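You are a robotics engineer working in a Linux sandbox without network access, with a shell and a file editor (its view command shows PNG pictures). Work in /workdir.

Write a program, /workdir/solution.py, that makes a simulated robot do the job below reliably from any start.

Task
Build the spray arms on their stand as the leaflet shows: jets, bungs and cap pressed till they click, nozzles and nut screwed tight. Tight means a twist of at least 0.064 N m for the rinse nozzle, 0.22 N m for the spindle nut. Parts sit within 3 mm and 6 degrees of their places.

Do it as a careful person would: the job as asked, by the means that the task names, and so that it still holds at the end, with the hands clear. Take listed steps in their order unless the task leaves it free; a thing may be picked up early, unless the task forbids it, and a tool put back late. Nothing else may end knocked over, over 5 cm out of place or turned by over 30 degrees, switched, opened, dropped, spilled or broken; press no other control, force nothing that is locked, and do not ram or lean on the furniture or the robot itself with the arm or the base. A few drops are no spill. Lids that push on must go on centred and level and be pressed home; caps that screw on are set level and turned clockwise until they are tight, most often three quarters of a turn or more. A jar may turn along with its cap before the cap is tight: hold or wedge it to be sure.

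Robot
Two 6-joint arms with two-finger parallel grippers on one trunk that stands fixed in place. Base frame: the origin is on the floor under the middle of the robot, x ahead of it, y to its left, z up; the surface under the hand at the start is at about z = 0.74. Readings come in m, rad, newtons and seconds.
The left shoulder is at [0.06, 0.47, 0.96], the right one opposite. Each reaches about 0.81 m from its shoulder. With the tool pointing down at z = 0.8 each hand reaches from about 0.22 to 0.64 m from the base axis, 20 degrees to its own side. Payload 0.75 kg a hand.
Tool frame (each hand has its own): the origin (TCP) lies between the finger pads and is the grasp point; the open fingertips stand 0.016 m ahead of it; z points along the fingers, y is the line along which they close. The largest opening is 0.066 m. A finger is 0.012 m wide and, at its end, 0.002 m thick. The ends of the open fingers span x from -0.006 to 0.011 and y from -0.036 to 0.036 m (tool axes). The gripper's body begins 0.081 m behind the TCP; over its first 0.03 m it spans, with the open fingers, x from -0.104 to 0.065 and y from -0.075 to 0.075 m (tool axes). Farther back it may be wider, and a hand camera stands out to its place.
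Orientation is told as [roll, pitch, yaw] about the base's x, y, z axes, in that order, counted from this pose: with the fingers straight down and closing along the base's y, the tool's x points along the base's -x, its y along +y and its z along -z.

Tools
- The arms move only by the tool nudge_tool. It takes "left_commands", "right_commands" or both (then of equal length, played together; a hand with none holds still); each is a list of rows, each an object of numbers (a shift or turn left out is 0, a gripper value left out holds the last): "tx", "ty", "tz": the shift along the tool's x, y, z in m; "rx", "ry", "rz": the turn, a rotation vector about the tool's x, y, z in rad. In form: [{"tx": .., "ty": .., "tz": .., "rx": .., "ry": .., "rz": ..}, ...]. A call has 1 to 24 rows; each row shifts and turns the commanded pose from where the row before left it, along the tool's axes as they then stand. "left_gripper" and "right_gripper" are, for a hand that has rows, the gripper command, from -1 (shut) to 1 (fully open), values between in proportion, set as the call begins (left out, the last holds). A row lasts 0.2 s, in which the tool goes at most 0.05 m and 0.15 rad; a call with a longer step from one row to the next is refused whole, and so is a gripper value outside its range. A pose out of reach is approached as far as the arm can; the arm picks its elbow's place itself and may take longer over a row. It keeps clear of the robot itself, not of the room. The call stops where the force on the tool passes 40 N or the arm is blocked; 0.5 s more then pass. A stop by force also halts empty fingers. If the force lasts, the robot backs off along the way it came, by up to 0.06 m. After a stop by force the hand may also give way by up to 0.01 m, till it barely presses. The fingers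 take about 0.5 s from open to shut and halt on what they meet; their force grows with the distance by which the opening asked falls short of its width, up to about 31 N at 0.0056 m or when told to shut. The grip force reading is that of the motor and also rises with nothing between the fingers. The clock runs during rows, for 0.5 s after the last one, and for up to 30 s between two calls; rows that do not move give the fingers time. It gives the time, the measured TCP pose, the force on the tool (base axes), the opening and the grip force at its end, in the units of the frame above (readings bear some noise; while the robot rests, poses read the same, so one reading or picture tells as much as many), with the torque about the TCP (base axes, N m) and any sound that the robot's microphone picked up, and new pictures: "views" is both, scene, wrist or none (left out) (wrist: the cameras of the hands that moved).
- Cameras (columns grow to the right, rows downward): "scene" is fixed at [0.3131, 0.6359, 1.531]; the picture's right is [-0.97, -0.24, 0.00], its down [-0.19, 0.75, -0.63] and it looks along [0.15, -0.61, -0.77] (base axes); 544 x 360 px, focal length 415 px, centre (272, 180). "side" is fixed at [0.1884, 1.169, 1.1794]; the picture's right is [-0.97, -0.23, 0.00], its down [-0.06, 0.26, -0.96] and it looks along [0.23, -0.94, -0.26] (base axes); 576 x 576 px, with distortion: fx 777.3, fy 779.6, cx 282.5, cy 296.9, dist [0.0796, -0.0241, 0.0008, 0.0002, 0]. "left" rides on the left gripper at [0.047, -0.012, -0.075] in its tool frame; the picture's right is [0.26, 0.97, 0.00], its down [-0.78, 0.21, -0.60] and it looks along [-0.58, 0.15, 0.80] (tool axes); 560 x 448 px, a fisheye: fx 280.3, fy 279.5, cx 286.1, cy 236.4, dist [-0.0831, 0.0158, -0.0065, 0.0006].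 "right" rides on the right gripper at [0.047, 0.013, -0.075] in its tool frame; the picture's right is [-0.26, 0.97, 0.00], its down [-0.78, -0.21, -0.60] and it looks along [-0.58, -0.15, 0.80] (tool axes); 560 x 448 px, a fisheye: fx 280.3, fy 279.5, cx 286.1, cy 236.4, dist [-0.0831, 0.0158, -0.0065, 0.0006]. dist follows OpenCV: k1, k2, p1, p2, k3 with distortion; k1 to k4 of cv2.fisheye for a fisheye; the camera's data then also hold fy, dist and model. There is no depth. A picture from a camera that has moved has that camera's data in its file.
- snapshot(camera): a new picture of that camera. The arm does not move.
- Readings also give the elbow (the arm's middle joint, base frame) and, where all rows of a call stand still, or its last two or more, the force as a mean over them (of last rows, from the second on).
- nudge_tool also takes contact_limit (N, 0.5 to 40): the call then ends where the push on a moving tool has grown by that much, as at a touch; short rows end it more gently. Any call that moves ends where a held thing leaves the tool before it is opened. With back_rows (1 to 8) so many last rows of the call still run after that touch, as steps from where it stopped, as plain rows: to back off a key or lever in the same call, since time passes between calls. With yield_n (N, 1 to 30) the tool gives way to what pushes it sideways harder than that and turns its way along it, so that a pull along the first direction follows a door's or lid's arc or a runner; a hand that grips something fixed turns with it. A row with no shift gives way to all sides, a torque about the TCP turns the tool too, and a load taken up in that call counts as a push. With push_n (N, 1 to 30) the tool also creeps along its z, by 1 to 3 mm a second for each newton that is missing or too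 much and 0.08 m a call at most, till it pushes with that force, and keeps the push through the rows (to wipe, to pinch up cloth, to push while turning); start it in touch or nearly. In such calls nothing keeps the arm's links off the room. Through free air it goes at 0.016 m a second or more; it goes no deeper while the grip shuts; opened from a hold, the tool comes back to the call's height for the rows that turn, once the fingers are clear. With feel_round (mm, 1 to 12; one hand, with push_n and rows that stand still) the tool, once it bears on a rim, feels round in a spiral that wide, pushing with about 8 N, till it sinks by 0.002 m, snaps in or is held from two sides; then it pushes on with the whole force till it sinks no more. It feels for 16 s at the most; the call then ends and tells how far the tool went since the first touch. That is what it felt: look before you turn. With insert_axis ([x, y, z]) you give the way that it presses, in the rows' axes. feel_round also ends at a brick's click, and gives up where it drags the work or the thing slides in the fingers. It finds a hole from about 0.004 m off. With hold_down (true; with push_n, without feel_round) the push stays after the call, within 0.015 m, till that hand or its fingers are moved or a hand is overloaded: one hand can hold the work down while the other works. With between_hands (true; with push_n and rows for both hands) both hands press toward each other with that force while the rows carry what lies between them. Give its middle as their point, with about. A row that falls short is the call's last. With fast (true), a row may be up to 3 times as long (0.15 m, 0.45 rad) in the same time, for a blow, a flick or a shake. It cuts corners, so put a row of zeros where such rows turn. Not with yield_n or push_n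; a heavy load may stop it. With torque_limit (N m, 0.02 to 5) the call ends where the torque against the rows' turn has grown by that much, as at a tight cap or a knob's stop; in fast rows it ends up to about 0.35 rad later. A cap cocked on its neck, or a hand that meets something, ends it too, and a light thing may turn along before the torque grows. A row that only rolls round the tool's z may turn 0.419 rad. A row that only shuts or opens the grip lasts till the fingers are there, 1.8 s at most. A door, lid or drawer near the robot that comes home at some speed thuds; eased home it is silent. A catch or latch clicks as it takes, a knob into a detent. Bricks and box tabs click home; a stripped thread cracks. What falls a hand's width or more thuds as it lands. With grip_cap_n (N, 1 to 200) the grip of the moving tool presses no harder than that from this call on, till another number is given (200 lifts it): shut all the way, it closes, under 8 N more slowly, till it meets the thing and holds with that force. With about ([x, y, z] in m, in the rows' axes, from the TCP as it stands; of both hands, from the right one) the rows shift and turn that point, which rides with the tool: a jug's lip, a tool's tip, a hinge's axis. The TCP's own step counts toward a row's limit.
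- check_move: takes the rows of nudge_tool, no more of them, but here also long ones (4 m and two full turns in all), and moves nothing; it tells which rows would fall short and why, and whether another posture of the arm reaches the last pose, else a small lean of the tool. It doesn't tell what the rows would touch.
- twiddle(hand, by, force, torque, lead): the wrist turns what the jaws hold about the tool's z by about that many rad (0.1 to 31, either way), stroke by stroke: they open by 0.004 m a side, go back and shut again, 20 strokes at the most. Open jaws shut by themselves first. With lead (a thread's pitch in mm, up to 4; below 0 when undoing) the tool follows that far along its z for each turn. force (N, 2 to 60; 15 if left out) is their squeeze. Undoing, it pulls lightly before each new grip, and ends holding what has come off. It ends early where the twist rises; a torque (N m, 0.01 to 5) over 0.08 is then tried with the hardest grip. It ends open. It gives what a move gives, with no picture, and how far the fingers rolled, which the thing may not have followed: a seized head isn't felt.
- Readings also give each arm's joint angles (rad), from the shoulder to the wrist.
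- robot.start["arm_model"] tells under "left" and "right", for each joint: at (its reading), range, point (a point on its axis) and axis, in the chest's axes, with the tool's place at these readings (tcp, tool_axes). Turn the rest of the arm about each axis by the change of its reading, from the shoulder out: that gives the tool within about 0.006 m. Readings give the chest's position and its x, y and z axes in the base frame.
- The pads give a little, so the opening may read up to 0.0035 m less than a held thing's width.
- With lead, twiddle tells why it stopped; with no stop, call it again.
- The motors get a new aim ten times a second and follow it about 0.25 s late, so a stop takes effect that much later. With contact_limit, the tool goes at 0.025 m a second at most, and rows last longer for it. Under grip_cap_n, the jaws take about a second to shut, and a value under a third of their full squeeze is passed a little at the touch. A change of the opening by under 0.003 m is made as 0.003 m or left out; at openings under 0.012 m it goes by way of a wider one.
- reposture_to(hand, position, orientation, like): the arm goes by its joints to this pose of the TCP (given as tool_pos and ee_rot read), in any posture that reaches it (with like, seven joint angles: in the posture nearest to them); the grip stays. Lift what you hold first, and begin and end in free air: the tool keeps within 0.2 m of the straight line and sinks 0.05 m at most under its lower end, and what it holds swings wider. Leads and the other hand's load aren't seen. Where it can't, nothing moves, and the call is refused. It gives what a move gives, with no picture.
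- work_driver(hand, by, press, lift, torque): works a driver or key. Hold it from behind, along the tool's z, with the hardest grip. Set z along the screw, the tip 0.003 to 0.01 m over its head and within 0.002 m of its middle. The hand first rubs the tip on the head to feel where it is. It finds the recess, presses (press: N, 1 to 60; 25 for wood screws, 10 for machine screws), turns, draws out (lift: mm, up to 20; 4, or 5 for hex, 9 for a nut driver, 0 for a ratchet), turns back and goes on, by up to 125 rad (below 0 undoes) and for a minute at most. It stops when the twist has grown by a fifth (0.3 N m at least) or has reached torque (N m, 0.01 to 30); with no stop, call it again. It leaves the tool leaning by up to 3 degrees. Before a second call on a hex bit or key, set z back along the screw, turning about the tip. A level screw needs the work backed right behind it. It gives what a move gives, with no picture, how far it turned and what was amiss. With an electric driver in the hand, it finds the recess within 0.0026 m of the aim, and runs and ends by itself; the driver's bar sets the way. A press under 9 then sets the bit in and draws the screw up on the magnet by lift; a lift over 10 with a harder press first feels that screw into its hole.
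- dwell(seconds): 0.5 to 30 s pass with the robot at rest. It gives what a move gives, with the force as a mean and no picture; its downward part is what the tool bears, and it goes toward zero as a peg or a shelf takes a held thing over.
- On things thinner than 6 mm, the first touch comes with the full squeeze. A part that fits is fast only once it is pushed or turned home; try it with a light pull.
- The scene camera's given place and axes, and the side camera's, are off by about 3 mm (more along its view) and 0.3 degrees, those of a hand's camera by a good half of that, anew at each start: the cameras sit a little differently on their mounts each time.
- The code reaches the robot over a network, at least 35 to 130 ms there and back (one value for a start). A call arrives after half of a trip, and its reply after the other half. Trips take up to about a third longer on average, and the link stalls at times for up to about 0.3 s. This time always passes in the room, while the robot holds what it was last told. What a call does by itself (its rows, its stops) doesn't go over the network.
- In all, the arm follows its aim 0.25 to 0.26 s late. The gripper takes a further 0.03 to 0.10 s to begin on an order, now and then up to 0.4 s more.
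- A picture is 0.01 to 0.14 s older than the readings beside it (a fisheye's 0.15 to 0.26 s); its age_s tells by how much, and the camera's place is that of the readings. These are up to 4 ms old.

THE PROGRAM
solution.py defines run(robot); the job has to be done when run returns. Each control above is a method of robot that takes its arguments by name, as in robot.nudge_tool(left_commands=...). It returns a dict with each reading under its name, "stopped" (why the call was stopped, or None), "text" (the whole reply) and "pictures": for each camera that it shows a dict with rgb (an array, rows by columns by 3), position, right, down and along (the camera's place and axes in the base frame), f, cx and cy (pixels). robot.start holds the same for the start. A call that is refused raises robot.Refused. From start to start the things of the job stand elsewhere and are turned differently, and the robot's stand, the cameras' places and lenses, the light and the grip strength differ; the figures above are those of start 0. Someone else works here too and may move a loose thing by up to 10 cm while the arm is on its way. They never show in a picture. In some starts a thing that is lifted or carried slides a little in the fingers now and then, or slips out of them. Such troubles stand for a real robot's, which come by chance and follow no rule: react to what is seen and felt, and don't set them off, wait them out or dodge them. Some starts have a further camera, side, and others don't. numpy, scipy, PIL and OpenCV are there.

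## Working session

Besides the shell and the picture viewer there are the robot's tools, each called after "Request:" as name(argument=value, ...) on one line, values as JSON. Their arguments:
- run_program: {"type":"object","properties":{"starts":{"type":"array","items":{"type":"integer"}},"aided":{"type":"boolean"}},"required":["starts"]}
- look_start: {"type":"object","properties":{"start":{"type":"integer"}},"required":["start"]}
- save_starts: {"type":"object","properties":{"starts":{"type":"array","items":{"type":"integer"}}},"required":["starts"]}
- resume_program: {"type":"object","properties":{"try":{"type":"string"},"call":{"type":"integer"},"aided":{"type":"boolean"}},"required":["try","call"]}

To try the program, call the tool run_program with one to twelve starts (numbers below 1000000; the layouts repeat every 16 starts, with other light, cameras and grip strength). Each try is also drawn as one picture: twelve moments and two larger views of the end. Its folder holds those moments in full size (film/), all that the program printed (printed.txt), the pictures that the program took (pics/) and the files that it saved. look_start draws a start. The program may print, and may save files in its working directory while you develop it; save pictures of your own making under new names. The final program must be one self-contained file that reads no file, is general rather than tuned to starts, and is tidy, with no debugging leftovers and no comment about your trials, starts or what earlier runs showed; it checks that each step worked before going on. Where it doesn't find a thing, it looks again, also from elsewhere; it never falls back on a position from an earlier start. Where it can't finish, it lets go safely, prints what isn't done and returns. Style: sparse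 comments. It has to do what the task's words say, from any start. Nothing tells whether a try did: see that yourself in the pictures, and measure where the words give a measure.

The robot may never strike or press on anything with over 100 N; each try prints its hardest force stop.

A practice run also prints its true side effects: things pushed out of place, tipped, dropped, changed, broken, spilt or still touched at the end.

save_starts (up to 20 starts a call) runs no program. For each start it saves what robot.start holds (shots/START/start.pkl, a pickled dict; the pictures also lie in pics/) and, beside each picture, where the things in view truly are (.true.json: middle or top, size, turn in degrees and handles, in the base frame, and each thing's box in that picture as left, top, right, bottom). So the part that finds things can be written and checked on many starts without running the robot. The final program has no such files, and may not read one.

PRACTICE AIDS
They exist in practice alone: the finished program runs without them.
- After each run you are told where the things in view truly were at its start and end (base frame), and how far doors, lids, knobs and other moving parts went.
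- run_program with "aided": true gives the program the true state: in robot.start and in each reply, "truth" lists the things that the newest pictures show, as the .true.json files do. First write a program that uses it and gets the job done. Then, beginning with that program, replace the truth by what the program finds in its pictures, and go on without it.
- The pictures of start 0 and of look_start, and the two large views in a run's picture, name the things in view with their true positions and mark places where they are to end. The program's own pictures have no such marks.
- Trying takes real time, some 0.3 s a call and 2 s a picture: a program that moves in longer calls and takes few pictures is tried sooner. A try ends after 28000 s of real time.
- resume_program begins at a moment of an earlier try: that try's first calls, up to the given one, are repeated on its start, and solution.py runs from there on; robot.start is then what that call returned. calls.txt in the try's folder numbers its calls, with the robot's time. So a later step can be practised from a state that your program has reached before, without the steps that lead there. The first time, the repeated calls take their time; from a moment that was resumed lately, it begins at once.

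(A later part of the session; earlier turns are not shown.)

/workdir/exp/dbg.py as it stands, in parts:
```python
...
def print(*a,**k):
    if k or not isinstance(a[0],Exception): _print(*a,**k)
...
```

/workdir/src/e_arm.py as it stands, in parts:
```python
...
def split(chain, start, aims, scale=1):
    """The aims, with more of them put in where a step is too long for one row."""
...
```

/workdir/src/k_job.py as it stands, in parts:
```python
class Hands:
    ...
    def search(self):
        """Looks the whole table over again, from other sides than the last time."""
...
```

```bash
cd /workdir && cat > lg.py <<'EOF'
import sys,re,glob
# summary of mishaps per run
for d in sorted(glob.glob('runs/%s_start*'%sys.argv[1]),key=lambda s:int(s.split('start')[1])):
    L=open(d+'/log.txt').read().split('\n'); print('==',d,L[-2][:100]); s=''; act=''
    for l in L:
        if l.startswith('--- s'): s=l.split()[1]
        elif l and l[0]!=' ': act=l[:45].split('  @')[0]
        if '!!' in l or l.startswith('search') or 'filled False' in l or re.search(r'-> False',l) or l.startswith('press_again') or 'feel_down' in l or 'lost' in l or l.strip().startswith('seek_stand'):
            print('  ',s,act,'|',l.strip()[:110])
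EOF
python3 lg.py 028 | cut -c1-165 | awk '{k=$0} /^==/{n=0} {n++; if(n<26) print}'
```

```text
== runs/028_start0 END [] 1578.6
   s011 place L goal bung x-136 z10 | -> False [ 1.1 -2.2 19.5] [446,106,830 y-67 t0] w20.5 g28 F[ 4. -3. -2.]
   s011 place L goal bung x-136 z10 | -> False [-0.6 -2.2 19. ] [444,109,832 y-117 t3] w20.5 g27 F[ 1. -0. -2.]
   s012 place L goal bung x136 z10 | -> False [ 0.4 -0.2 22.5] [322,-133,831 y-67 t20] w20.1 g26 F[ 2. -5. -2.]
   s012 place L goal bung x136 z10 | -> False [ 0.8 -2.9 18.8] [319,-132,828 y-87 t20] w20.1 g26 F[ 3. -6. -1.]
   s012 place L goal bung x136 z10 | feel_down   @268 610s
   s013 pick R spacer(364,-332,752 t0 h-0 tr1) 0 | -> False [368,-331,800 y10 t0] cost 0.1
== runs/028_start2 END ['nut', 'cap'] 2296.4
   s015 place L goal bung x136 z10 | -> False [-1.   0.7 20.3] [375,164,830 y-52 t1] w20.2 g26 F[ 1. -0. -2.]
   s016 place L goal bung x-136 z10 | -> False [ 1.2  1.6 16.8] [361,-101,826 y-62 t25] w20.5 g26 F[ 3. -5. -2.]
   s016 place L goal bung x-136 z10 | -> False [ 1.   1.4 18. ] [361,-101,826 y-102 t25] w20.5 g25 F[ 1. -1. -3.]
   s016 place L goal bung x-136 z10 | feel_down   @261 612s
   s034 screw goal nut x0 z92 | !! Trouble the left arm fell short: stopped in row 4 (left hand): the held thing left the tool; the commanded 
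   s035 screw goal nut x0 z92 | !! Trouble the left arm fell short: stopped in row 7 (left hand): the held thing left the tool; the commanded 
   s036 screw goal nut x0 z92 | !! Trouble the left arm fell short: stopped in row 7 (left hand): the held thing left the tool; the commanded 
   s037 screw goal nut x0 z92 | !! Trouble the left arm fell short: stopped in row 7 (left hand): the held thing left the tool; the commanded 
   s038 screw goal nut x0 z92 | !! Trouble the left arm fell short: stopped in row 4 (left hand): the held thing left the tool; the commanded 
   s039 screw goal nut x0 z92 | !! Trouble the left arm fell short: out of reach
   s040 screw goal nut x0 z92 | !! Trouble the left arm fell short: stopped in row 5 (left hand): the held thing left the tool; the commanded 
   s041 screw goal nut x0 z92 | !! Trouble the left arm fell short: out of reach
   s042 screw goal nut x0 z92 | !! Trouble the left arm fell short: stopped in row 7 (left hand): the held thing left the tool; the commanded 
   s043 screw goal nut x0 z92 | !! Trouble the left arm fell short: stopped in row 7 (left hand): the held thing left the tool; the commanded 
   s044 screw goal nut x0 z92 | !! Trouble the left arm fell short: stopped in row 3 (left hand): the held thing left the tool; the commanded 
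   s045 screw goal nut x0 z92 | !! Trouble the left arm fell short: stopped in row 7 (left hand): the held thing left the tool; the commanded 
   s046 screw goal nut x0 z92 | !! Trouble the left arm fell short: stopped in row 3 (left hand): the held thing left the tool; the commanded 
   s047 screw goal nut x0 z92 | !! Trouble the left arm fell short: stopped in row 7 (left hand): the held thing left the tool; the commanded 
   s048 screw goal nut x0 z92 | !! Trouble the left arm fell short: stopped in row 5 (left hand): the held thing left the tool; the commanded 
   s049 screw goal nut x0 z92 | !! Trouble the left arm fell short: stopped in row 7 (left hand): the held thing left the tool; the commanded 
   s050 screw goal nut x0 z92 | !! Trouble the left arm fell short: stopped in row 7 (left hand): the held thing left the tool; the commanded 
   s051 screw goal nut x0 z92 | !! Trouble the left arm fell short: stopped in row 6 (left hand): the held thing left the tool; the commanded 
   s052 screw goal nut x0 z92 | !! Trouble the left arm fell short: stopped in row 7 (left hand): the held thing left the tool; the commanded 
   s053 screw goal nut x0 z92 | !! Trouble the left arm fell short: stopped in row 6 (left hand): the held thing left the tool; the commanded 
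== runs/028_start3 END [] 1833.2
   s004 place L goal wide arm x0 z32 | feel_down   @70 189s
   s006 place L goal jet x-72 z10 | !! Trouble the left arm fell short: stopped in row 9 (left hand): the held thing left the tool; the commanded 
   s015 place L goal bung x-136 z10 | -> False [ 0.8  0.3 20.9] [261,-9,828 y-26 t0] w20.5 g27 F[ 1. -1. -2.]
   s015 place L goal bung x-136 z10 | -> False [ 0.1  0.8 20.6] [260,-5,828 y24 t0] w20.5 g27 F[ 0.  0. -2.]
   s015 place L goal bung x-136 z10 | feel_down   @228 550s
   s016 pick L bung(593,91,749 t0 h0 tr1) 6 | -> False [591,94,801 y-40 t30] cost 0.7
   s018 place L goal bung x136 z10 | -> False [-0.4  1.9 19.6] [525,-33,828 y-26 t35] w20.5 g27 F[ 4. -6. -1.]
   s018 place L goal bung x136 z10 | -> False [-2.3  2.5 17.1] [524,-33,825 y-56 t36] w20.5 g26 F[ 0.  0. -2.]
   s018 place L goal bung x136 z10 | feel_down   @281 663s
   s018 place L goal bung x136 z10 | feel_down   @284 678s
   s033 screw goal nut x0 z92 | !! Trouble the right arm fell short: stopped in row 7 (right hand): the held thing left the tool; the commande
   s034 screw goal nut x0 z92 | !! Trouble the fingers missed the nut
   s035 screw goal nut x0 z92 | !! Trouble the right arm fell short: stopped in row 7 (right hand): the held thing left the tool; the commande
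   s036 screw goal nut x0 z92 | !! Trouble the right arm fell short: stopped in row 1 (right hand): the held thing left the tool; the commande
   s037 screw goal nut x0 z92 | !! Trouble the right arm fell short: stopped in row 5 (right hand): the held thing left the tool; the commande
   s038 screw goal nut x0 z92 | !! Trouble the right arm fell short: stopped in row 7 (right hand): the held thing left the tool; the commande
   s039 screw goal nut x0 z92 | !! Trouble the right arm fell short: stopped in row 4 (right hand): the held thing left the tool; the commande
== runs/028_start4 END ['nut', 'cap'] 1858.1
   s009 press_again goal jet x72 z10 | press_again goal jet x72 z10  @158 371s
   s011 press_again goal jet x40 z10 | press_again goal jet x40 z10  @188 439s
   s029 screw goal nut x0 z92 | !! Trouble the right arm fell short: stopped in row 7 (right hand): the held thing left the tool; the commande
   s030 screw goal nut x0 z92 | !! Trouble the right arm fell short: stopped in row 3 (right hand): the held thing left the tool; the commande
   s031 screw goal nut x0 z92 | !! Trouble the right arm fell short: stopped in row 4 (right hand): the held thing left the tool; the commande
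   s032 screw goal nut x0 z92 | !! Trouble the fingers missed the nut
   s033 screw goal nut x0 z92 | !! Trouble the right arm fell short: stopped in row 7 (right hand): the held thing left the tool; the commande
   s034 screw goal nut x0 z92 | !! Trouble the fingers missed the nut
   s035 screw goal nut x0 z92 | !! Trouble the fingers missed the nut
   s036 screw goal nut x0 z92 | !! Trouble the fingers missed the nut
   s037 screw goal nut x0 z92 | !! Trouble the right arm fell short: stopped in row 6 (right hand): the held thing left the tool; the commande
   s038 screw goal nut x0 z92 | !! Trouble the right arm fell short: stopped in row 4 (right hand): the held thing left the tool; the commande
   s039 screw goal nut x0 z92 | !! Trouble the right arm fell short: stopped in row 7 (right hand): the held thing left the tool; the commande
   s040 screw goal nut x0 z92 | !! Trouble the right arm fell short: stopped in row 4 (right hand): the held thing left the tool; the commande
   s041 screw goal nut x0 z92 | !! Trouble the right arm fell short: stopped in row 4 (right hand): the held thing left the tool; the commande
   s042 screw goal nut x0 z92 | !! Trouble the right arm fell short: stopped in row 5 (right hand): the held thing left the tool; the commande
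   s043 screw goal nut x0 z92 | !! Trouble the right arm fell short: stopped in row 7 (right hand): the held thing left the tool; the commande
   s044 screw goal nut x0 z92 | !! Trouble the right arm fell short: stopped in row 6 (right hand): the held thing left the tool; the commande
   s045 screw goal nut x0 z92 | !! Trouble the right arm fell short: stopped in row 3 (right hand): the held thing left the tool; the commande
   s046 screw goal nut x0 z92 | !! Trouble the right arm fell short: stopped in row 5 (right hand): the held thing left the tool; the commande
   s047 screw goal nut x0 z92 | !! Trouble the fingers missed the nut
   s048 screw goal nut x0 z92 | !! Trouble the right arm fell short: stopped in row 6 (right hand): the held thing left the tool; the commande
   s049 screw goal nut x0 z92 | !! Trouble the right arm fell short: stopped in row 7 (right hand): the held thing left the tool; the commande
   s050 screw goal nut x0 z92 | !! Trouble the right arm fell short: stopped in row 6 (right hand): the held thing left the tool; the commande
== runs/028_start5 END [] 2029.0
   s003 inspect ring(440,-218,753 t0 h0 tr0) | -> [spacer(321,-194,752 t0 h0 tr1)] lost
   s004 search  | search   @47 147s
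   s004 examine L goal ring x0 z24 | => filled False done False proud 0.0 []
   s005 inspect ring(440,-272,753 t0 h-0 tr0) | -> [spacer(321,-194,752 t0 h0 tr1)] lost
   s006 search  | search   @77 274s
   s006 examine L goal ring x0 z24 | => filled False done False proud 0.0 []
   s007 search  | search   @102 388s
   s022 place L goal bung x136 z10 | -> False [-0.4  2.6 18.1] [539,4,826 y-43 t25] w20.7 g25 F[ 6. -5. -2.]
   s022 place L goal bung x136 z10 | -> False [-1.6  1.4 17.8] [536,5,826 y-13 t30] w20.7 g25 F[ 5. -6. -2.]
   s022 place L goal bung x136 z10 | feel_down   @326 936s
   s022 place L goal bung x136 z10 | -> False [ 0.3 -0.1 19.6] [538,4,828 y-53 t31] w20.4 g31 F[ 1. -2. -2.]
   s022 place L goal bung x136 z10 | feel_down   @332 956s
   s022 place L goal bung x136 z10 | feel_down   @335 974s
   s022 place L goal bung x136 z10 | -> False [-1.1 -0.9 20.1] [535,3,827 y-13 t39] w20.4 g30 F[ 0. -1. -3.]
   s022 place L goal bung x136 z10 | !! Trouble the bung would not go on
   s024 place L goal bung x136 z10 | -> False [ 0.6 -0.1 22.8] [540,8,830 y-93 t50] w20.4 g26 F[ 3. -1. -3.]
   s024 place L goal bung x136 z10 | -> False [ 1.3 -1.3 25.3] [540,8,832 y-93 t50] w20.4 g26 F[ 5. -3. -2.]
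   s024 place L goal bung x136 z10 | feel_down   @383 1087s
== runs/028_start7 END [] 1937.7
   s003 place R goal ring x0 z24 | seek_stand []  @62 162s
   s008 place L goal jet x40 z10 | -> False [-2.7  0.1 14.8] [459,-75,822 y-264 t-34] w13.6 g25 F[ 9. -6. -4.]
   s008 place L goal jet x40 z10 | !! Trouble the left arm fell short: stopped in row 3 (left hand): the force on the tool passed its limit at 40
   s015 press_again goal jet x104 z10 | press_again goal jet x104 z10  @257 608s
   s016 place L goal bung x-136 z10 | -> False [ 1.5 -2.1 19.9] [472,86,828 y-44 t0] w20.4 g26 F[ 1. -1. -3.]
   s016 place L goal bung x-136 z10 | -> False [ 0.4 -1.  19.9] [470,86,828 y-94 t1] w20.4 g26 F[ 1. -1. -2.]
   s016 place L goal bung x-136 z10 | feel_down   @292 681s
   s019 place R goal bung x136 z10 | -> False [ 0.3 -0.7 19.9] [457,-179,827 y36 t0] w20.4 g27 F[ 0.  1. -2.]
== runs/028_start8 END ['ring', 'nut', 'cap'] 2562.9
   s010 pick L jet(536,322,750 t90 h-70 tr1) 72 | -> False [538,324,796 y20 t0] cost 0.3
   s014 pick L jet(535,445,749 t180 h0 tr2) 45 | -> False [531,452,791 y-50 t45] cost 1.8
   s022 pick L bung(572,310,754 t0 h-0 tr1) 0 | -> False [575,311,806 y-30 t0] cost 0.1
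   s024 pick L bung(572,265,754 t0 h-0 tr1) 0 | -> False [574,262,805 y-40 t0] cost 0.2
   s026 place L goal bung x136 z10 | -> False [-1.7 -0.8 20.5] [529,75,822 y-257 t-45] w20.5 g30 F[ 1.  0. -3.]
   s026 place L goal bung x136 z10 | -> False [-0.8  1.2 19.8] [536,78,821 y73 t-45] w20.5 g30 F[ 7. -3. -2.]
   s026 place L goal bung x136 z10 | feel_down   @278 710s
   s027 press_again goal bung x136 z10 | press_again goal bung x136 z10  @289 737s
   s037 screw goal nozzle x-58 z6 | !! Trouble the right arm fell short: stopped in row 5 (right hand): the arm was blocked; the commanded pose is
   s038 screw goal nozzle x-58 z6 | !! Trouble the right arm fell short: stopped in row 4 (right hand): the held thing left the tool; the commande
   s039 screw goal nozzle x-58 z6 | !! Trouble the right arm fell short: stopped in row 7 (right hand): the held thing left the tool; the commande
   s040 screw goal nozzle x-58 z6 | !! Trouble the right arm fell short: stopped in row 6 (right hand): the held thing left the tool; the commande
   s041 screw goal nozzle x-58 z6 | !! Trouble the right arm fell short: stopped in row 5 (right hand): the held thing left the tool; the commande
   s042 screw goal nozzle x-58 z6 | !! Trouble the right arm fell short: stopped in row 4 (right hand): the held thing left the tool; the commande
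   s043 screw goal nozzle x-58 z6 | !! Trouble the right arm fell short: stopped in row 6 (right hand): the held thing left the tool; the commande
   s044 screw goal nozzle x-58 z6 | !! Trouble the right arm fell short: stopped in row 7 (right hand): the held thing left the tool; the commande
   s045 screw goal nozzle x-58 z6 | !! Trouble the right arm fell short: stopped in row 6 (right hand): the held thing left the tool; the commande
   s046 screw goal nozzle x-58 z6 | !! Trouble the right arm fell short: stopped in row 3 (right hand): the held thing left the tool; the commande
   s047 screw goal nozzle x-58 z6 | !! Trouble the right arm fell short: stopped in row 7 (right hand): the held thing left the tool; the commande
   s048 screw goal nozzle x-58 z6 | !! Trouble the right arm fell short: stopped in row 5 (right hand): the held thing left the tool; the commande
   s060 pick R ring(489,-173,753 t0 h0 tr1) 1 | -> False [491,-171,801 y60 t5] cost 0.1
   s061 inspect ring(489,-173,753 t0 h0 tr0) | -> [nut(618,-108,746 t0 h-0 tr1)] lost
   s062 search  | search   @881 2011s
   s062 examine L goal ring x0 z84 | => filled False done False proud 0.0 [([389.0, 7.0, 768.0], 0, 77.0)]
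== runs/028_start10 END [] 1938.8
   s013 place L goal bung x-136 z10 | -> False [-0.8 -1.7 18.8] [461,135,828 y-89 t0] w20.4 g28 F[-0. -1. -2.]
   s013 place L goal bung x-136 z10 | -> False [-0.3 -0.2 19.9] [460,136,828 y-139 t0] w20.4 g28 F[ 0.  0. -2.]
   s013 place L goal bung x-136 z10 | feel_down   @246 543s
   s014 place L goal bung x136 z10 | -> False [-0.9 -0.4 20.9] [419,-127,830 y-49 t35] w20.4 g27 F[ 0. -0. -2.]
   s014 place L goal bung x136 z10 | -> False [-0.4  1.6 21.4] [422,-127,830 y-78 t36] w20.4 g26 F[ 1. -2. -3.]
   s014 place L goal bung x136 z10 | feel_down   @293 645s
== runs/028_start12 END [] 1923.3
   s007 place L goal jet x-72 z10 | -> False [-2.5 -3.2 19.6] [399,63,828 y-48 t0] w13.9 g21 F[ 1. -1. -2.]
   s010 place L goal jet x40 z10 | !! Trouble the left arm fell short: stopped in row 3 (left hand): the force on the tool passed its limit at 42
   s019 place L goal bung x136 z10 | -> False [ 1.1  0.6 24.1] [368,-143,832 y-78 t30] w20.5 g24 F[ 3. -6. -2.]
   s019 place L goal bung x136 z10 | -> False [-2.7 -1.6 16.1] [365,-139,824 y-48 t30] w20.5 g24 F[ 3. -5. -2.]
   s019 place L goal bung x136 z10 | feel_down   @340 754s
   s019 place L goal bung x136 z10 | feel_down   @343 770s
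   s020 place L goal bung x-136 z10 | -> False [-0.8 -0.5 18.9] [408,141,818 y-268 t-55] w20.5 g25 F[ 2. -1. -3.]
   s020 place L goal bung x-136 z10 | -> False [ 0.1 -0.9 19.8] [416,136,819 y51 t-55] w20.5 g25 F[ 5. -2. -2.]
   s020 place L goal bung x-136 z10 | feel_down   @391 880s
== runs/028_start15 END ['ring', 'nut', 'cap'] 2312.9
   s015 press_again goal jet x-104 z10 | press_again goal jet x-104 z10  @215 521s
   s016 place L goal bung x136 z10 | -> False [-0.3  2.  18.9] [444,76,824 y-266 t-36] w20.4 g29 F[ 3. -4. -2.]
   s016 place L goal bung x136 z10 | -> False [ 0.3  0.3 19. ] [452,74,823 y54 t-35] w20.4 g28 F[ 2. -2. -2.]
   s016 place L goal bung x136 z10 | feel_down   @258 618s
   s016 place L goal bung x136 z10 | feel_down   @261 636s
   s016 place L goal bung x136 z10 | -> False [ 0.3 -0.4 19.1] [436,65,825 y-187 t-34] w20.4 g28 F[ 2. -4. -2.]
   s029 screw goal nozzle x-58 z6 | !! Trouble the right arm fell short: stopped in row 7 (right hand): the held thing left the tool; the commande
   s030 screw goal nozzle x-58 z6 | !! Trouble the right arm fell short: stopped in row 7 (right hand): the held thing left the tool; the commande
   s031 screw goal nozzle x-58 z6 | !! Trouble the right arm fell short: stopped in row 7 (right hand): the held thing left the tool; the commande
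   s032 screw goal nozzle x-58 z6 | !! Trouble the right arm fell short: stopped in row 7 (right hand): the held thing left the tool; the commande
   s033 screw goal nozzle x-58 z6 | !! Trouble the right arm fell short: stopped in row 6 (right hand): the held thing left the tool; the commande
   s034 screw goal nozzle x-58 z6 | !! Trouble the right arm fell short: stopped in row 7 (right hand): the held thing left the tool; the commande
   s035 screw goal nozzle x-58 z6 | !! Trouble the right arm fell short: stopped in row 7 (right hand): the held thing left the tool; the commande
   s036 screw goal nozzle x-58 z6 | !! Trouble the right arm fell short: stopped in row 6 (right hand): the held thing left the tool; the commande
   s037 screw goal nozzle x-58 z6 | !! Trouble the right arm fell short: stopped in row 6 (right hand): the held thing left the tool; the commande
   s041 pick R ring(539,-323,752 t0 h-0 tr1) 0 | !! Trouble the fingers missed the ring
   s042 inspect ring(541,-320,748 t0 h0 tr0) | -> [nut(732,-319,746 t0 h-0 tr1)] lost
   s043 search  | search   @795 1735s
   s043 examine R goal ring x0 z84 | => filled False done False proud 0.0 [([418.0, -85.0, 768.0], 0, 99.0)]
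   s044 inspect ring(644,507,745 t10 h0 tr0) | -> [nut(733,-320,746 t0 h-0 tr1)] lost
   s045 search  | search   @823 1855s
   s045 examine R goal ring x0 z84 | => filled False done False proud 0.0 [([418.0, -85.0, 768.0], 0, 99.0)]
   s046 search  | search   @848 1958s
   s046 examine R goal ring x0 z84 | => filled False done False proud 0.0 [([418.0, -85.0, 768.0], 0, 99.0)]
```

```bash
cd /workdir && show(){ awk -v a="--- $2" -v b="--- $3" 'index($0,a)==1{p=1} index($0,b)==1{p=0} p' runs/$1/log.txt | cut -c1-${4:-140}; }; show 028_start0 s011 s013; show 028_start10 s013 s014
```

```text
--- s011 call 187 t 450 cpu 39
pick L bung(504,243,754 t0 h-0 tr1) 0  @187 450s
  fit#51 pick 0.95 82 [-0.7  0.4 -0.9 -0.6 -4.3 -0. ] 
  settle [-1.8 -0.1 -2.2] [-0.1 -0.7 -1. ]
  grip 12.0 w20.5 g28 F[-2.  1.  1.]
  fit#52 check_held 0.78 42 [-0.  -0.  -0.1  5.7 -2.9 -0. ] 
  -> True [506,243,801 y-30 t0] cost 0.1
place L goal bung x-136 z10  @193 465s
  fit#53 check_held 0.78 42 [-0.4  0.1  1.7  2.   3.9 -0. ] 
  fit#54 fit_stand 0.89 241 [ 0.1  0.9  1.5 -1.3  3.9 -0.6  0.9  0.3  0.9] [-0.5  0.  -0.2 -6.8]
  insert L goal bung x-136 z10 [447,109,780 y-117 t0] False  @194 469s
    settle [ 0.1  0.1 -1.8] [-0.8 -0.5  1.2] [0.1 0.2 0.7]
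    lead [ 1.2 -0.4 -5.5] w20.5 g27 F[-7.  7.  9.]
    sunk [0.  1.  5.8]
    settle [-0.7  0.5  0.8] [ 0.1 -0.4  0.1]
    lead [ 1.9 -1.6 -5.9] w20.5 g28 F[-5.  4.  5.]
    sunk [0.2 0.9 5.9]
    settle [ 0.7  0.2 -0.2]
    lead [ 2.8 -1.6 -6.4] w20.5 g28 F[-6.  5.  8.]
    sunk [0.3 1.1 5.8]
    settle [-0.6  1.7 -0.1] [ 0.4  0.2 -0.4]
    lead [ 3.9 -0.4 -6.5] w20.5 g28 F[-4.  3.  5.]
    sunk [-1.7  1.8  5.8]
    -> False [ 1.1 -2.2 19.5] [446,106,830 y-67 t0] w20.5 g28 F[ 4. -3. -2.]
  fit#55 check_held 0.82 46 [-0.1 -0.1  2.  -1.  52.4  0.1] 
  fit#56 fit_stand 0.91 511 [-0.2  0.4  1.1 -0.3 -0.8 -0.   0.2  0.4 -2.3] [-0.3  0.2 -0.6  2.3]
  insert L goal bung x-136 z10 [447,109,780 y-117 t0] False  @208 495s
    settle [0.5 0.7 0.5] [ 0.5  1.2 -0.9] [-0.3  0.6 -1.1]
    lead [ 0.6 -0.  -8.3] w20.5 g28 F[-6.  6.  9.]
    sunk [0.1 0.8 4.8]
    -> False [-0.6 -2.2 19. ] [444,109,832 y-117 t3] w20.5 g27 F[ 1. -0. -2.]
  fit#57 check_held 0.79 44 [ 0.   0.  -0.3 -1.4  9.6  0.1] 
  fit#58 fit_stand 0.79 299 [-0.  -0.6  1.1  6.  -0.8  0.7 -0.5 -0.2  0.5] [ 0.1  0.1 -0.8 -4.5]
  insert L goal bung x-136 z10 [447,109,780 y-117 t0] True  @215 508s
    settle [-2.5  0.2 -0.1] [ 0.3 -0.5  0.2]
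    lead [ 1.  -0.3 -6.4] w20.5 g28 F[-6.  5.  7.]
    sunk [-0.7  0.4  5.4]
    -> True [-0.8  0.8  1.7] [446,110,814 y-167 t4] w20.5 g28 F[ 3. -1. 12.]
  heard snap stopped None @220
  lead [-1.7  0.5 -5.3] w20.5 g28 F[ 5. -3. 17.]
  lead [-0.1  0.3  0.4] w20.5 g27 F[1. 0. 6.]
  grip 30.0 w30.4 g0 F[ 0. -1.  1.]
  examine L goal bung x-136 z10  @223 519s
    fit#59 fit_stand 0.85 590 [ 0.3 -0.3  1.   3.6  5.3  0.4 -0.2 -0.4  2.4] [-0.2 -0.1 -1.  -6.4]
    fit#60 behold 0.92 61 [ 0.1 -0.  -0.6 -0.8 18.1 -0. ] 
    => filled True done True proud 0.0 [([451.0, 107.0, 793.0], 1, 114.0)]
--- s012 call 224 t 521 cpu 41
pick L bung(520,115,749 t0 h0 tr1) 4  @224 521s
  fit#61 pick 0.93 81 [-0.7 -0.3 -0.6  3.3 -3.7  0. ] 
  settle [-1.6 -0.3  0.4] [-0.8 -1.5 -0.3] [ 0.2  0.5 -0. ]
  grip 12.0 w20.5 g26 F[-4.  3.  1.]
  fit#62 check_held 0.94 49 [ 0.5 -0.1 -0.5 -0.7  9.8  0.2] 
  -> True [519,115,795 y-39 t20] cost 0.3
place L goal bung x136 z10  @231 539s
  fit#63 check_held 0.85 44 [ 0.1 -0.  -0.2  1.7 -1.6 -0.6] 
  fit#64 fit_stand 0.92 425 [ 0.2  0.5 -0.4 -3.6  0.3  0.6  0.5  0.  -0.2] [ 0.1 -0.3 -1.2 -2.5]
  insert L goal bung x136 z10 [322,-133,781 y-117 t0] False  @232 544s
    settle [-3.1  1.3  0.1] [-1.1  1.4 -0.8] [-0.2 -1.  -1.7]
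    lead [ 1.1 -1.4 -7.7] w20.1 g26 F[-4.  8.  6.]
    sunk [-0.2  1.3  6. ]
    settle [ 0.9 -0.2  1.1] [-0.9  0.7 -2.6] [ 1.7 -1.1  2.2]
    lead [ 3.6 -1.6 -3.7] w20.5 g26 F[-3.  7.  4.]
    sunk [-0.2  1.1  6.2]
    settle [-0.6  0.3  0.6]
    lead [ 2.1 -1.1 -4.7] w20.5 g26 F[-2.  1.  3.]
    sunk [0.2 1.8 6.7]
    settle [-0.7 -0.5  0.2] [ 0.3 -0.4  0.6]
    lead [ 1.8 -1.5 -5.4] w20.1 g26 F[-4.  6.  5.]
    sunk [0.6 0.7 6. ]
    -> False [ 0.4 -0.2 22.5] [322,-133,831 y-67 t20] w20.1 g26 F[ 2. -5. -2.]
  fit#65 check_held 0.88 46 [-0.   0.2  0.1  0.   2.3  0.1] 
  fit#66 fit_stand 0.90 290 [-0.3  0.3 -0.2 -2.6 -0.1  0.9  0.1  0.3 -0.9] [ 0.3 -0.4 -1.2 -5.5]
  insert L goal bung x136 z10 [322,-133,781 y-117 t0] False  @247 570s
    settle [-0.6 -0.9 -1.5] [-0.2 -1.2  3.2] [0.8 0.7 0. ]
    lead [ 2.5 -0.9 -5.5] w20.5 g26 F[-1.  5.  5.]
    sunk [0.6 2.3 6.5]
    settle [-0.4  1.1  0.4] [ 0.2 -0.4 -1. ]
    lead [ 2.  -2.1 -6.6] w20.5 g26 F[-4.  8.  6.]
    sunk [0.7 1.9 6.3]
    settle [-1.3  0.3  0.2] [-0.6  0.6 -0.5] [-0.4  2.4 -3. ]
    lead [ 1.7  0.2 -9.4] w20.5 g26 F[-1.  4.  6.]
    sunk [0.6 2.4 5.7]
    settle [ 0.8 -1.5  2.3] [1.  0.1 1.5] [-2.3 -0.7 -0.5]
    lead [ 1.6 -2.1 -5.5] w20.5 g26 F[-4.  7.  5.]
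    sunk [-0.9  3.5  7. ]
    -> False [ 0.8 -2.9 18.8] [319,-132,828 y-87 t20] w20.1 g26 F[ 3. -6. -1.]
  fit#67 check_held 0.88 45 [ 0.  -0.1 -0.  -0.4 13.9  0.1] 
  fit#68 fit_stand 0.91 458 [-0.1  0.1 -1.3 -2.7 -2.  -0.3  0.   0.1  1.4] [ 0.1 -0.5 -1.7 -4.2]
  insert L goal bung x136 z10 [322,-133,781 y-117 t0] True  @264 603s
    settle [-1.1  0.1 -1.5] [-0.3  1.2 -1.2] [-1.8  2.1 -2.9]
    lead [ 0.4 -0.9 -8. ] w20.1 g25 F[-2.  5.  5.]
    sunk [1.7 3.3 6.8]
    feel_down   @268 610s
      heard None stopped stopped in row 2 (left hand): it sank and bears again, or is held from two sides; the commanded pose is now the mea
    -> True [1.1 2.  3.2] [323,-134,812 y-47 t22] w20.5 g26 F[-2.  6.  2.]
  heard snap stopped None @272
  lead [-0.3  0.4 -7.7] w20.5 g26 F[  5. -10.  14.]
  lead [-0.   0.4  2.2] w20.5 g26 F[-1.  3.  3.]
  grip 30.0 w30.4 g0 F[-2.  7. -0.]
  examine L goal bung x136 z10  @275 631s
    fit#69 fit_stand 0.94 634 [-0.3 -0.  -0.6 -3.1 -1.4  0.2 -0.1  0.2 -0. ] [-0.5 -0.4 -1.3 -7.9]
    fit#70 behold 0.85 70 [  0.1   0.2   0.5 -34.7  10.1  -0.1] 
    => filled True done True proud 0.0 [([327.0, -134.0, 793.0], 5, 52.0)]
--- s013 call 220 t 485 cpu 51
pick L bung(519,390,749 t0 h-0 tr1) 0  @220 485s
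  fit#56 pick 0.78 67 [-0.9 -0.  -0.7 -0.7 -6.9  0. ] 
  settle [-0.8  0.2 -1.2] [-0.6  0.6 -0.5]
  grip 12.0 w20.4 g28 F[-0. -0.  1.]
  fit#57 check_held 0.80 44 [ 0.7 -0.  -0.4  4.3  2.9  0. ] 
  -> True [522,386,797 y-90 t0] cost 0.1
place L goal bung x-136 z10  @226 500s
  fit#58 check_held 0.78 42 [ 0.  -0.   0.   5.5  2.1  0. ] 
  fit#59 fit_stand 0.88 282 [-0.2  0.3  0.6  0.7 -0.1 -0.3  0.3  0.2 -0.5] [-0.4 -0.5 -0.4  5.9]
  insert L goal bung x-136 z10 [463,139,781 y-99 t0] False  @227 504s
    settle [-0.9 -1.  -0.7] [-0.3  0.9 -1.1] [-1.7  0.3 -0.4]
    lead [ 0.2  0.1 -7.6] w20.4 g28 F[-5.  4.  6.]
    sunk [-0.1  1.8  4.8]
    -> False [-0.8 -1.7 18.8] [461,135,828 y-89 t0] w20.4 g28 F[-0. -1. -2.]
  fit#60 check_held 0.78 43 [ 0.  -0.1 -0.1  0.6 -0.4 -0. ] 
  fit#61 fit_stand 0.89 250 [ 0.2 -0.1  0.4  2.   1.   0.5 -0.1 -0.2 -0.1] [-0.3  0.1 -1.2 -0.5]
  insert L goal bung x-136 z10 [464,139,780 y-99 t0] False  @234 518s
    settle [ 0.5 -0.9  0.5] [ 0.3  0.4 -0.2]
    lead [ 3.2 -1.1 -5.2] w20.4 g28 F[-6.  5.  8.]
    sunk [1.  3.1 7. ]
    settle [-0.2  0.3 -0.1]
    lead [ 0.5 -0.3 -6.6] w20.4 g28 F[-7.  6.  9.]
    sunk [0.4 0.8 5.4]
    -> False [-0.3 -0.2 19.9] [460,136,828 y-139 t0] w20.4 g28 F[ 0.  0. -2.]
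  fit#62 check_held 0.89 49 [-0.   0.   0.1 -3.4 -3.5  0. ] 
  fit#63 fit_stand 0.94 369 [-0.3 -0.1  0.9 -1.1 -0.9 -0.3 -0.2  0.3 -0.5] [ 0.2 -0.5 -0.5 -1.8]
  insert L goal bung x-136 z10 [464,139,781 y-99 t0] True  @243 538s
    settle [-1.3  0.  -0.4] [-0.   0.   0.3]
    lead [ 1.  -0.3 -6.2] w20.4 g28 F[-7.  7. 10.]
    sunk [0.1 0.9 5.6]
    feel_down   @246 543s
      heard snap stopped stopped in row 2 (left hand): it sank and bears again, or is held from two sides; the commanded pose is now the mea
    -> True [-0.   0.5 -1.1] [469,141,807 y19 t0] w20.4 g28 F[-3.  2.  3.]
  lead [ 0.1 -0.1  0.1] w20.4 g28 F[ 2. -2.  4.]
  grip 29.9 w30.3 g0 F[ 2. -1. -1.]
  examine L goal bung x-136 z10  @251 560s
    fit#64 fit_stand 0.92 258 [-0.1  0.2 -0.9 -0.9 -4.5 -0.3  0.2  0.1  1.1] [-0.1 -0.1 -1.4 -5.7]
    fit#65 behold 0.93 69 [ 0.1  0.1  0.3  0.2 13.9  0. ] 
    => filled True done True proud 0.0 [([462.0, 141.0, 793.0], 1, 2.0)]
```

```bash
cd /workdir && for d in runs/026_start4 runs/026_start10; do awk '/insert . goal bung/{p=1} /examine/{p=0} p' $d/log.txt | grep -v fit# | cut -c1-110; done; echo; for d in runs/028_start*; do awk '/insert . goal bung/{p=1;n=0} /examine/{p=0} p&&/lead/&&n==0{l=$0} p&&/sunk/&&n==0{n=1; print l, $0}' $d/log.txt | sed 's/  */ /g' | head -3; done
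```

```text
  insert L goal bung x-136 z10 [219,-72,782 y9 t0] False  @246 523s
    settle [-1.9  1.7 -4.9] -> [-0.1  0.3 -0. ] 4
    -> True [ 0.2 -2.   4.3] [222,-76,814 y-31 t-1] w20.4 g32 F[ 1. -2.  1.]
  lead [-0.7  2.7 -3.4] w20.4 g32 F[-1. -3.  5.]
  lead [-0.1 -0.3 -0.7] w20.4 g32 F[ 3. -8.  9.]
  lead [-0.2  0.1 -0.8] w20.4 g32 F[ 2. -6. 13.]
  heard snap stopped None @257
  lead [-0.4  0.5 -4.3] w20.4 g33 F[  3. -12.  14.]
  lead [0.6 0.1 3.8] w20.4 g32 F[ 1. -3. -4.]
  grip 29.9 w30.3 g0 F[ 2. -7. -1.]
  insert L goal bung x136 z10 [488,-32,780 y8 t0] False  @279 567s
    settle [1.2 1.9 0.9] -> [0.3 0.3 0.1] 2
    -> False [-0.2 -1.5 23. ] [489,-34,834 y-41 t20] w20.4 g32 F[ 0. -1. -2.]
  insert L goal bung x136 z10 [488,-31,781 y8 t0] True  @285 574s
    settle [0.3 0.  0.6] -> [0.3 0.  0.6] 0
    feel_down   @287 576s
    -> True [ 3.1 -4.6  1.9] [491,-36,813 y-41 t22] w20.4 g32 F[-3.  6. -1.]
  lead [ 0.5 -0.1 -1.6] w20.4 g32 F[ 2. -4. 13.]
  lead [-0.9  0.6 -2. ] w20.4 g32 F[ 2. -0. 17.]
  lead [-0.1  0.1 -0.1] w20.4 g32 F[ 1.  1. 20.]
  lead [-0.5  1.2 -5. ] w20.4 g32 F[ 6. -7. 24.]
  lead [-0.6  0.4 -1.2] w20.4 g32 F[ 6. -6. 28.]
  lead [ 0.8 -1.5  5.3] w20.4 g32 F[-6.  6. -1.]
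  grip 29.9 w30.3 g0 F[-0. -0. -0.]
  insert L goal bung x136 z10 [493,110,780 y87 t0] False  @253 570s
    settle [ 0.2  0.1 -0.5] -> [ 0.2  0.1 -0.5] 0
    feel_down   @256 574s
      heard snap stopped stopped in row 2 (left hand): it sank and bears again, or is held from two sides; the
    -> True [-0.4 -1.8 -2.5] [495,107,806 y-82 t2] w20.4 g30 F[ 0. -0.  3.]
  lead [ 0.1 -0.2  0.6] w20.4 g32 F[-2.  1.  5.]
  grip 29.9 w30.3 g0 F[ 4. -2. -1.]
  insert R goal bung x-136 z10 [478,-162,780 y87 t0] False  @284 647s
    settle [1.3 0.1 2.1] -> [ 0.  -0.3  0.4] 3
    -> True [ 0.  -1.4  1.1] [479,-162,808 y8 t19] w20.4 g31 F[-1.  0. 11.]
  heard snap stopped None @291
  lead [-1.8  0.1 -4.2] w20.4 g31 F[ 2.  1. 17.]
  lead [-0.2 -0.1  0.3] w20.4 g31 F[-1. -2.  8.]
  grip 29.9 w30.3 g0 F[-2. -3.  3.]

 lead [ 1.2 -0.4 -5.5] w20.5 g27 F[-7. 7. 9.] sunk [0. 1. 5.8]
 lead [ 0.6 -0. -8.3] w20.5 g28 F[-6. 6. 9.] sunk [0.1 0.8 4.8]
 lead [ 1. -0.3 -6.4] w20.5 g28 F[-6. 5. 7.] sunk [-0.7 0.4 5.4]
 lead [ 0.2 0.1 -7.6] w20.4 g28 F[-5. 4. 6.] sunk [-0.1 1.8 4.8]
 lead [ 3.2 -1.1 -5.2] w20.4 g28 F[-6. 5. 8.] sunk [1. 3.1 7. ]
 lead [ 1. -0.3 -6.2] w20.4 g28 F[-7. 7. 10.] sunk [0.1 0.9 5.6]
 lead [ 0.7 -1.6 -4.6] w20.5 g24 F[-5. 11. 7.] sunk [0.4 1. 7.8]
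 lead [ 1.4 -1.3 -3. ] w20.5 g25 F[-7. 11. 8.] sunk [1.5 1.9 8.2]
 lead [ 1.9 -1. -5.2] w20.5 g24 F[-4. 7. 5.] sunk [0.1 1.2 6.1]
 lead [ 2.6 -0.9 -6.3] w20.4 g28 F[-6. 5. 9.] sunk [-0.6 -1.9 5.7]
 lead [ 0.4 0.2 -6.7] w20.4 g28 F[-6. 4. 8.] sunk [-0.6 -1.9 5.5]
 lead [ 2.9 -2.2 -5.4] w20.4 g28 F[-3. 4. 9.] sunk [-2.1 -3.3 7.2]
 lead [ 2.3 -0.4 -6.6] w20.2 g26 F[-7. 6. 11.] sunk [-0.5 -1.7 4.7]
 lead [ 1.6 0. -8.8] w20.5 g27 F[-4. 3. 7.] sunk [ 0.4 -1.8 4.5]
 lead [ 0.4 -1.4 -3.9] w20.5 g26 F[-6. 10. 9.] sunk [-0.5 -1.8 7.6]
 lead [ 0.5 -2.1 -7.4] w20.5 g28 F[-4. 7. 9.] sunk [ 0.3 -2.5 5.8]
 lead [ 0. -1.6 -6.7] w20.5 g27 F[-2. 5. 8.] sunk [ 0.6 -1.5 5.2]
 lead [ 1. -1.1 -4.5] w20.5 g27 F[-2. 6. 7.] sunk [ 2.5 -1.6 6.5]
 lead [ 1. -0.2 -6.6] w20.4 g29 F[-3. 6. 7.] sunk [ 1. -2.7 6.6]
 lead [-0.1 -1.4 -7.4] w20.4 g28 F[-2. 2. 4.] sunk [ 0.3 -1.1 6.1]
 lead [ 2.4 -2.5 -5.5] w20.4 g27 F[-2. 6. 8.] sunk [ 3. -2.7 6.9]
 lead [ 1.8 -2. -4.3] w20.7 g26 F[-9. 8. 9.] sunk [ 1.6 -1.8 7.8]
 lead [ 1. -2.3 -6.6] w20.7 g25 F[-8. 5. 6.] sunk [ 1.4 -2.4 6.5]
 lead [ 2.9 -0.8 -7. ] w20.4 g26 F[-5. 5. 6.] sunk [0.2 1.9 4.9]
 lead [ 2.2 -1.1 -7.1] w20.4 g27 F[-5. 5. 6.] sunk [0.8 1.2 4.8]
 lead [ 3.9 -2.2 -4.7] w20.4 g26 F[-6. 6. 8.] sunk [2.1 4.2 7.5]
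 lead [ 0.9 -1.2 -5.8] w20.5 g29 F[-6. 4. 7.] sunk [ 0.7 -1. 5.7]
 lead [ 1.9 -2.1 -5.9] w20.5 g30 F[-7. 4. 6.] sunk [ 0.6 -1.8 6.1]
 lead [ 0.6 -1. -7. ] w20.5 g30 F[-11. 9. 12.] sunk [ 0.6 -2.3 5.8]
```

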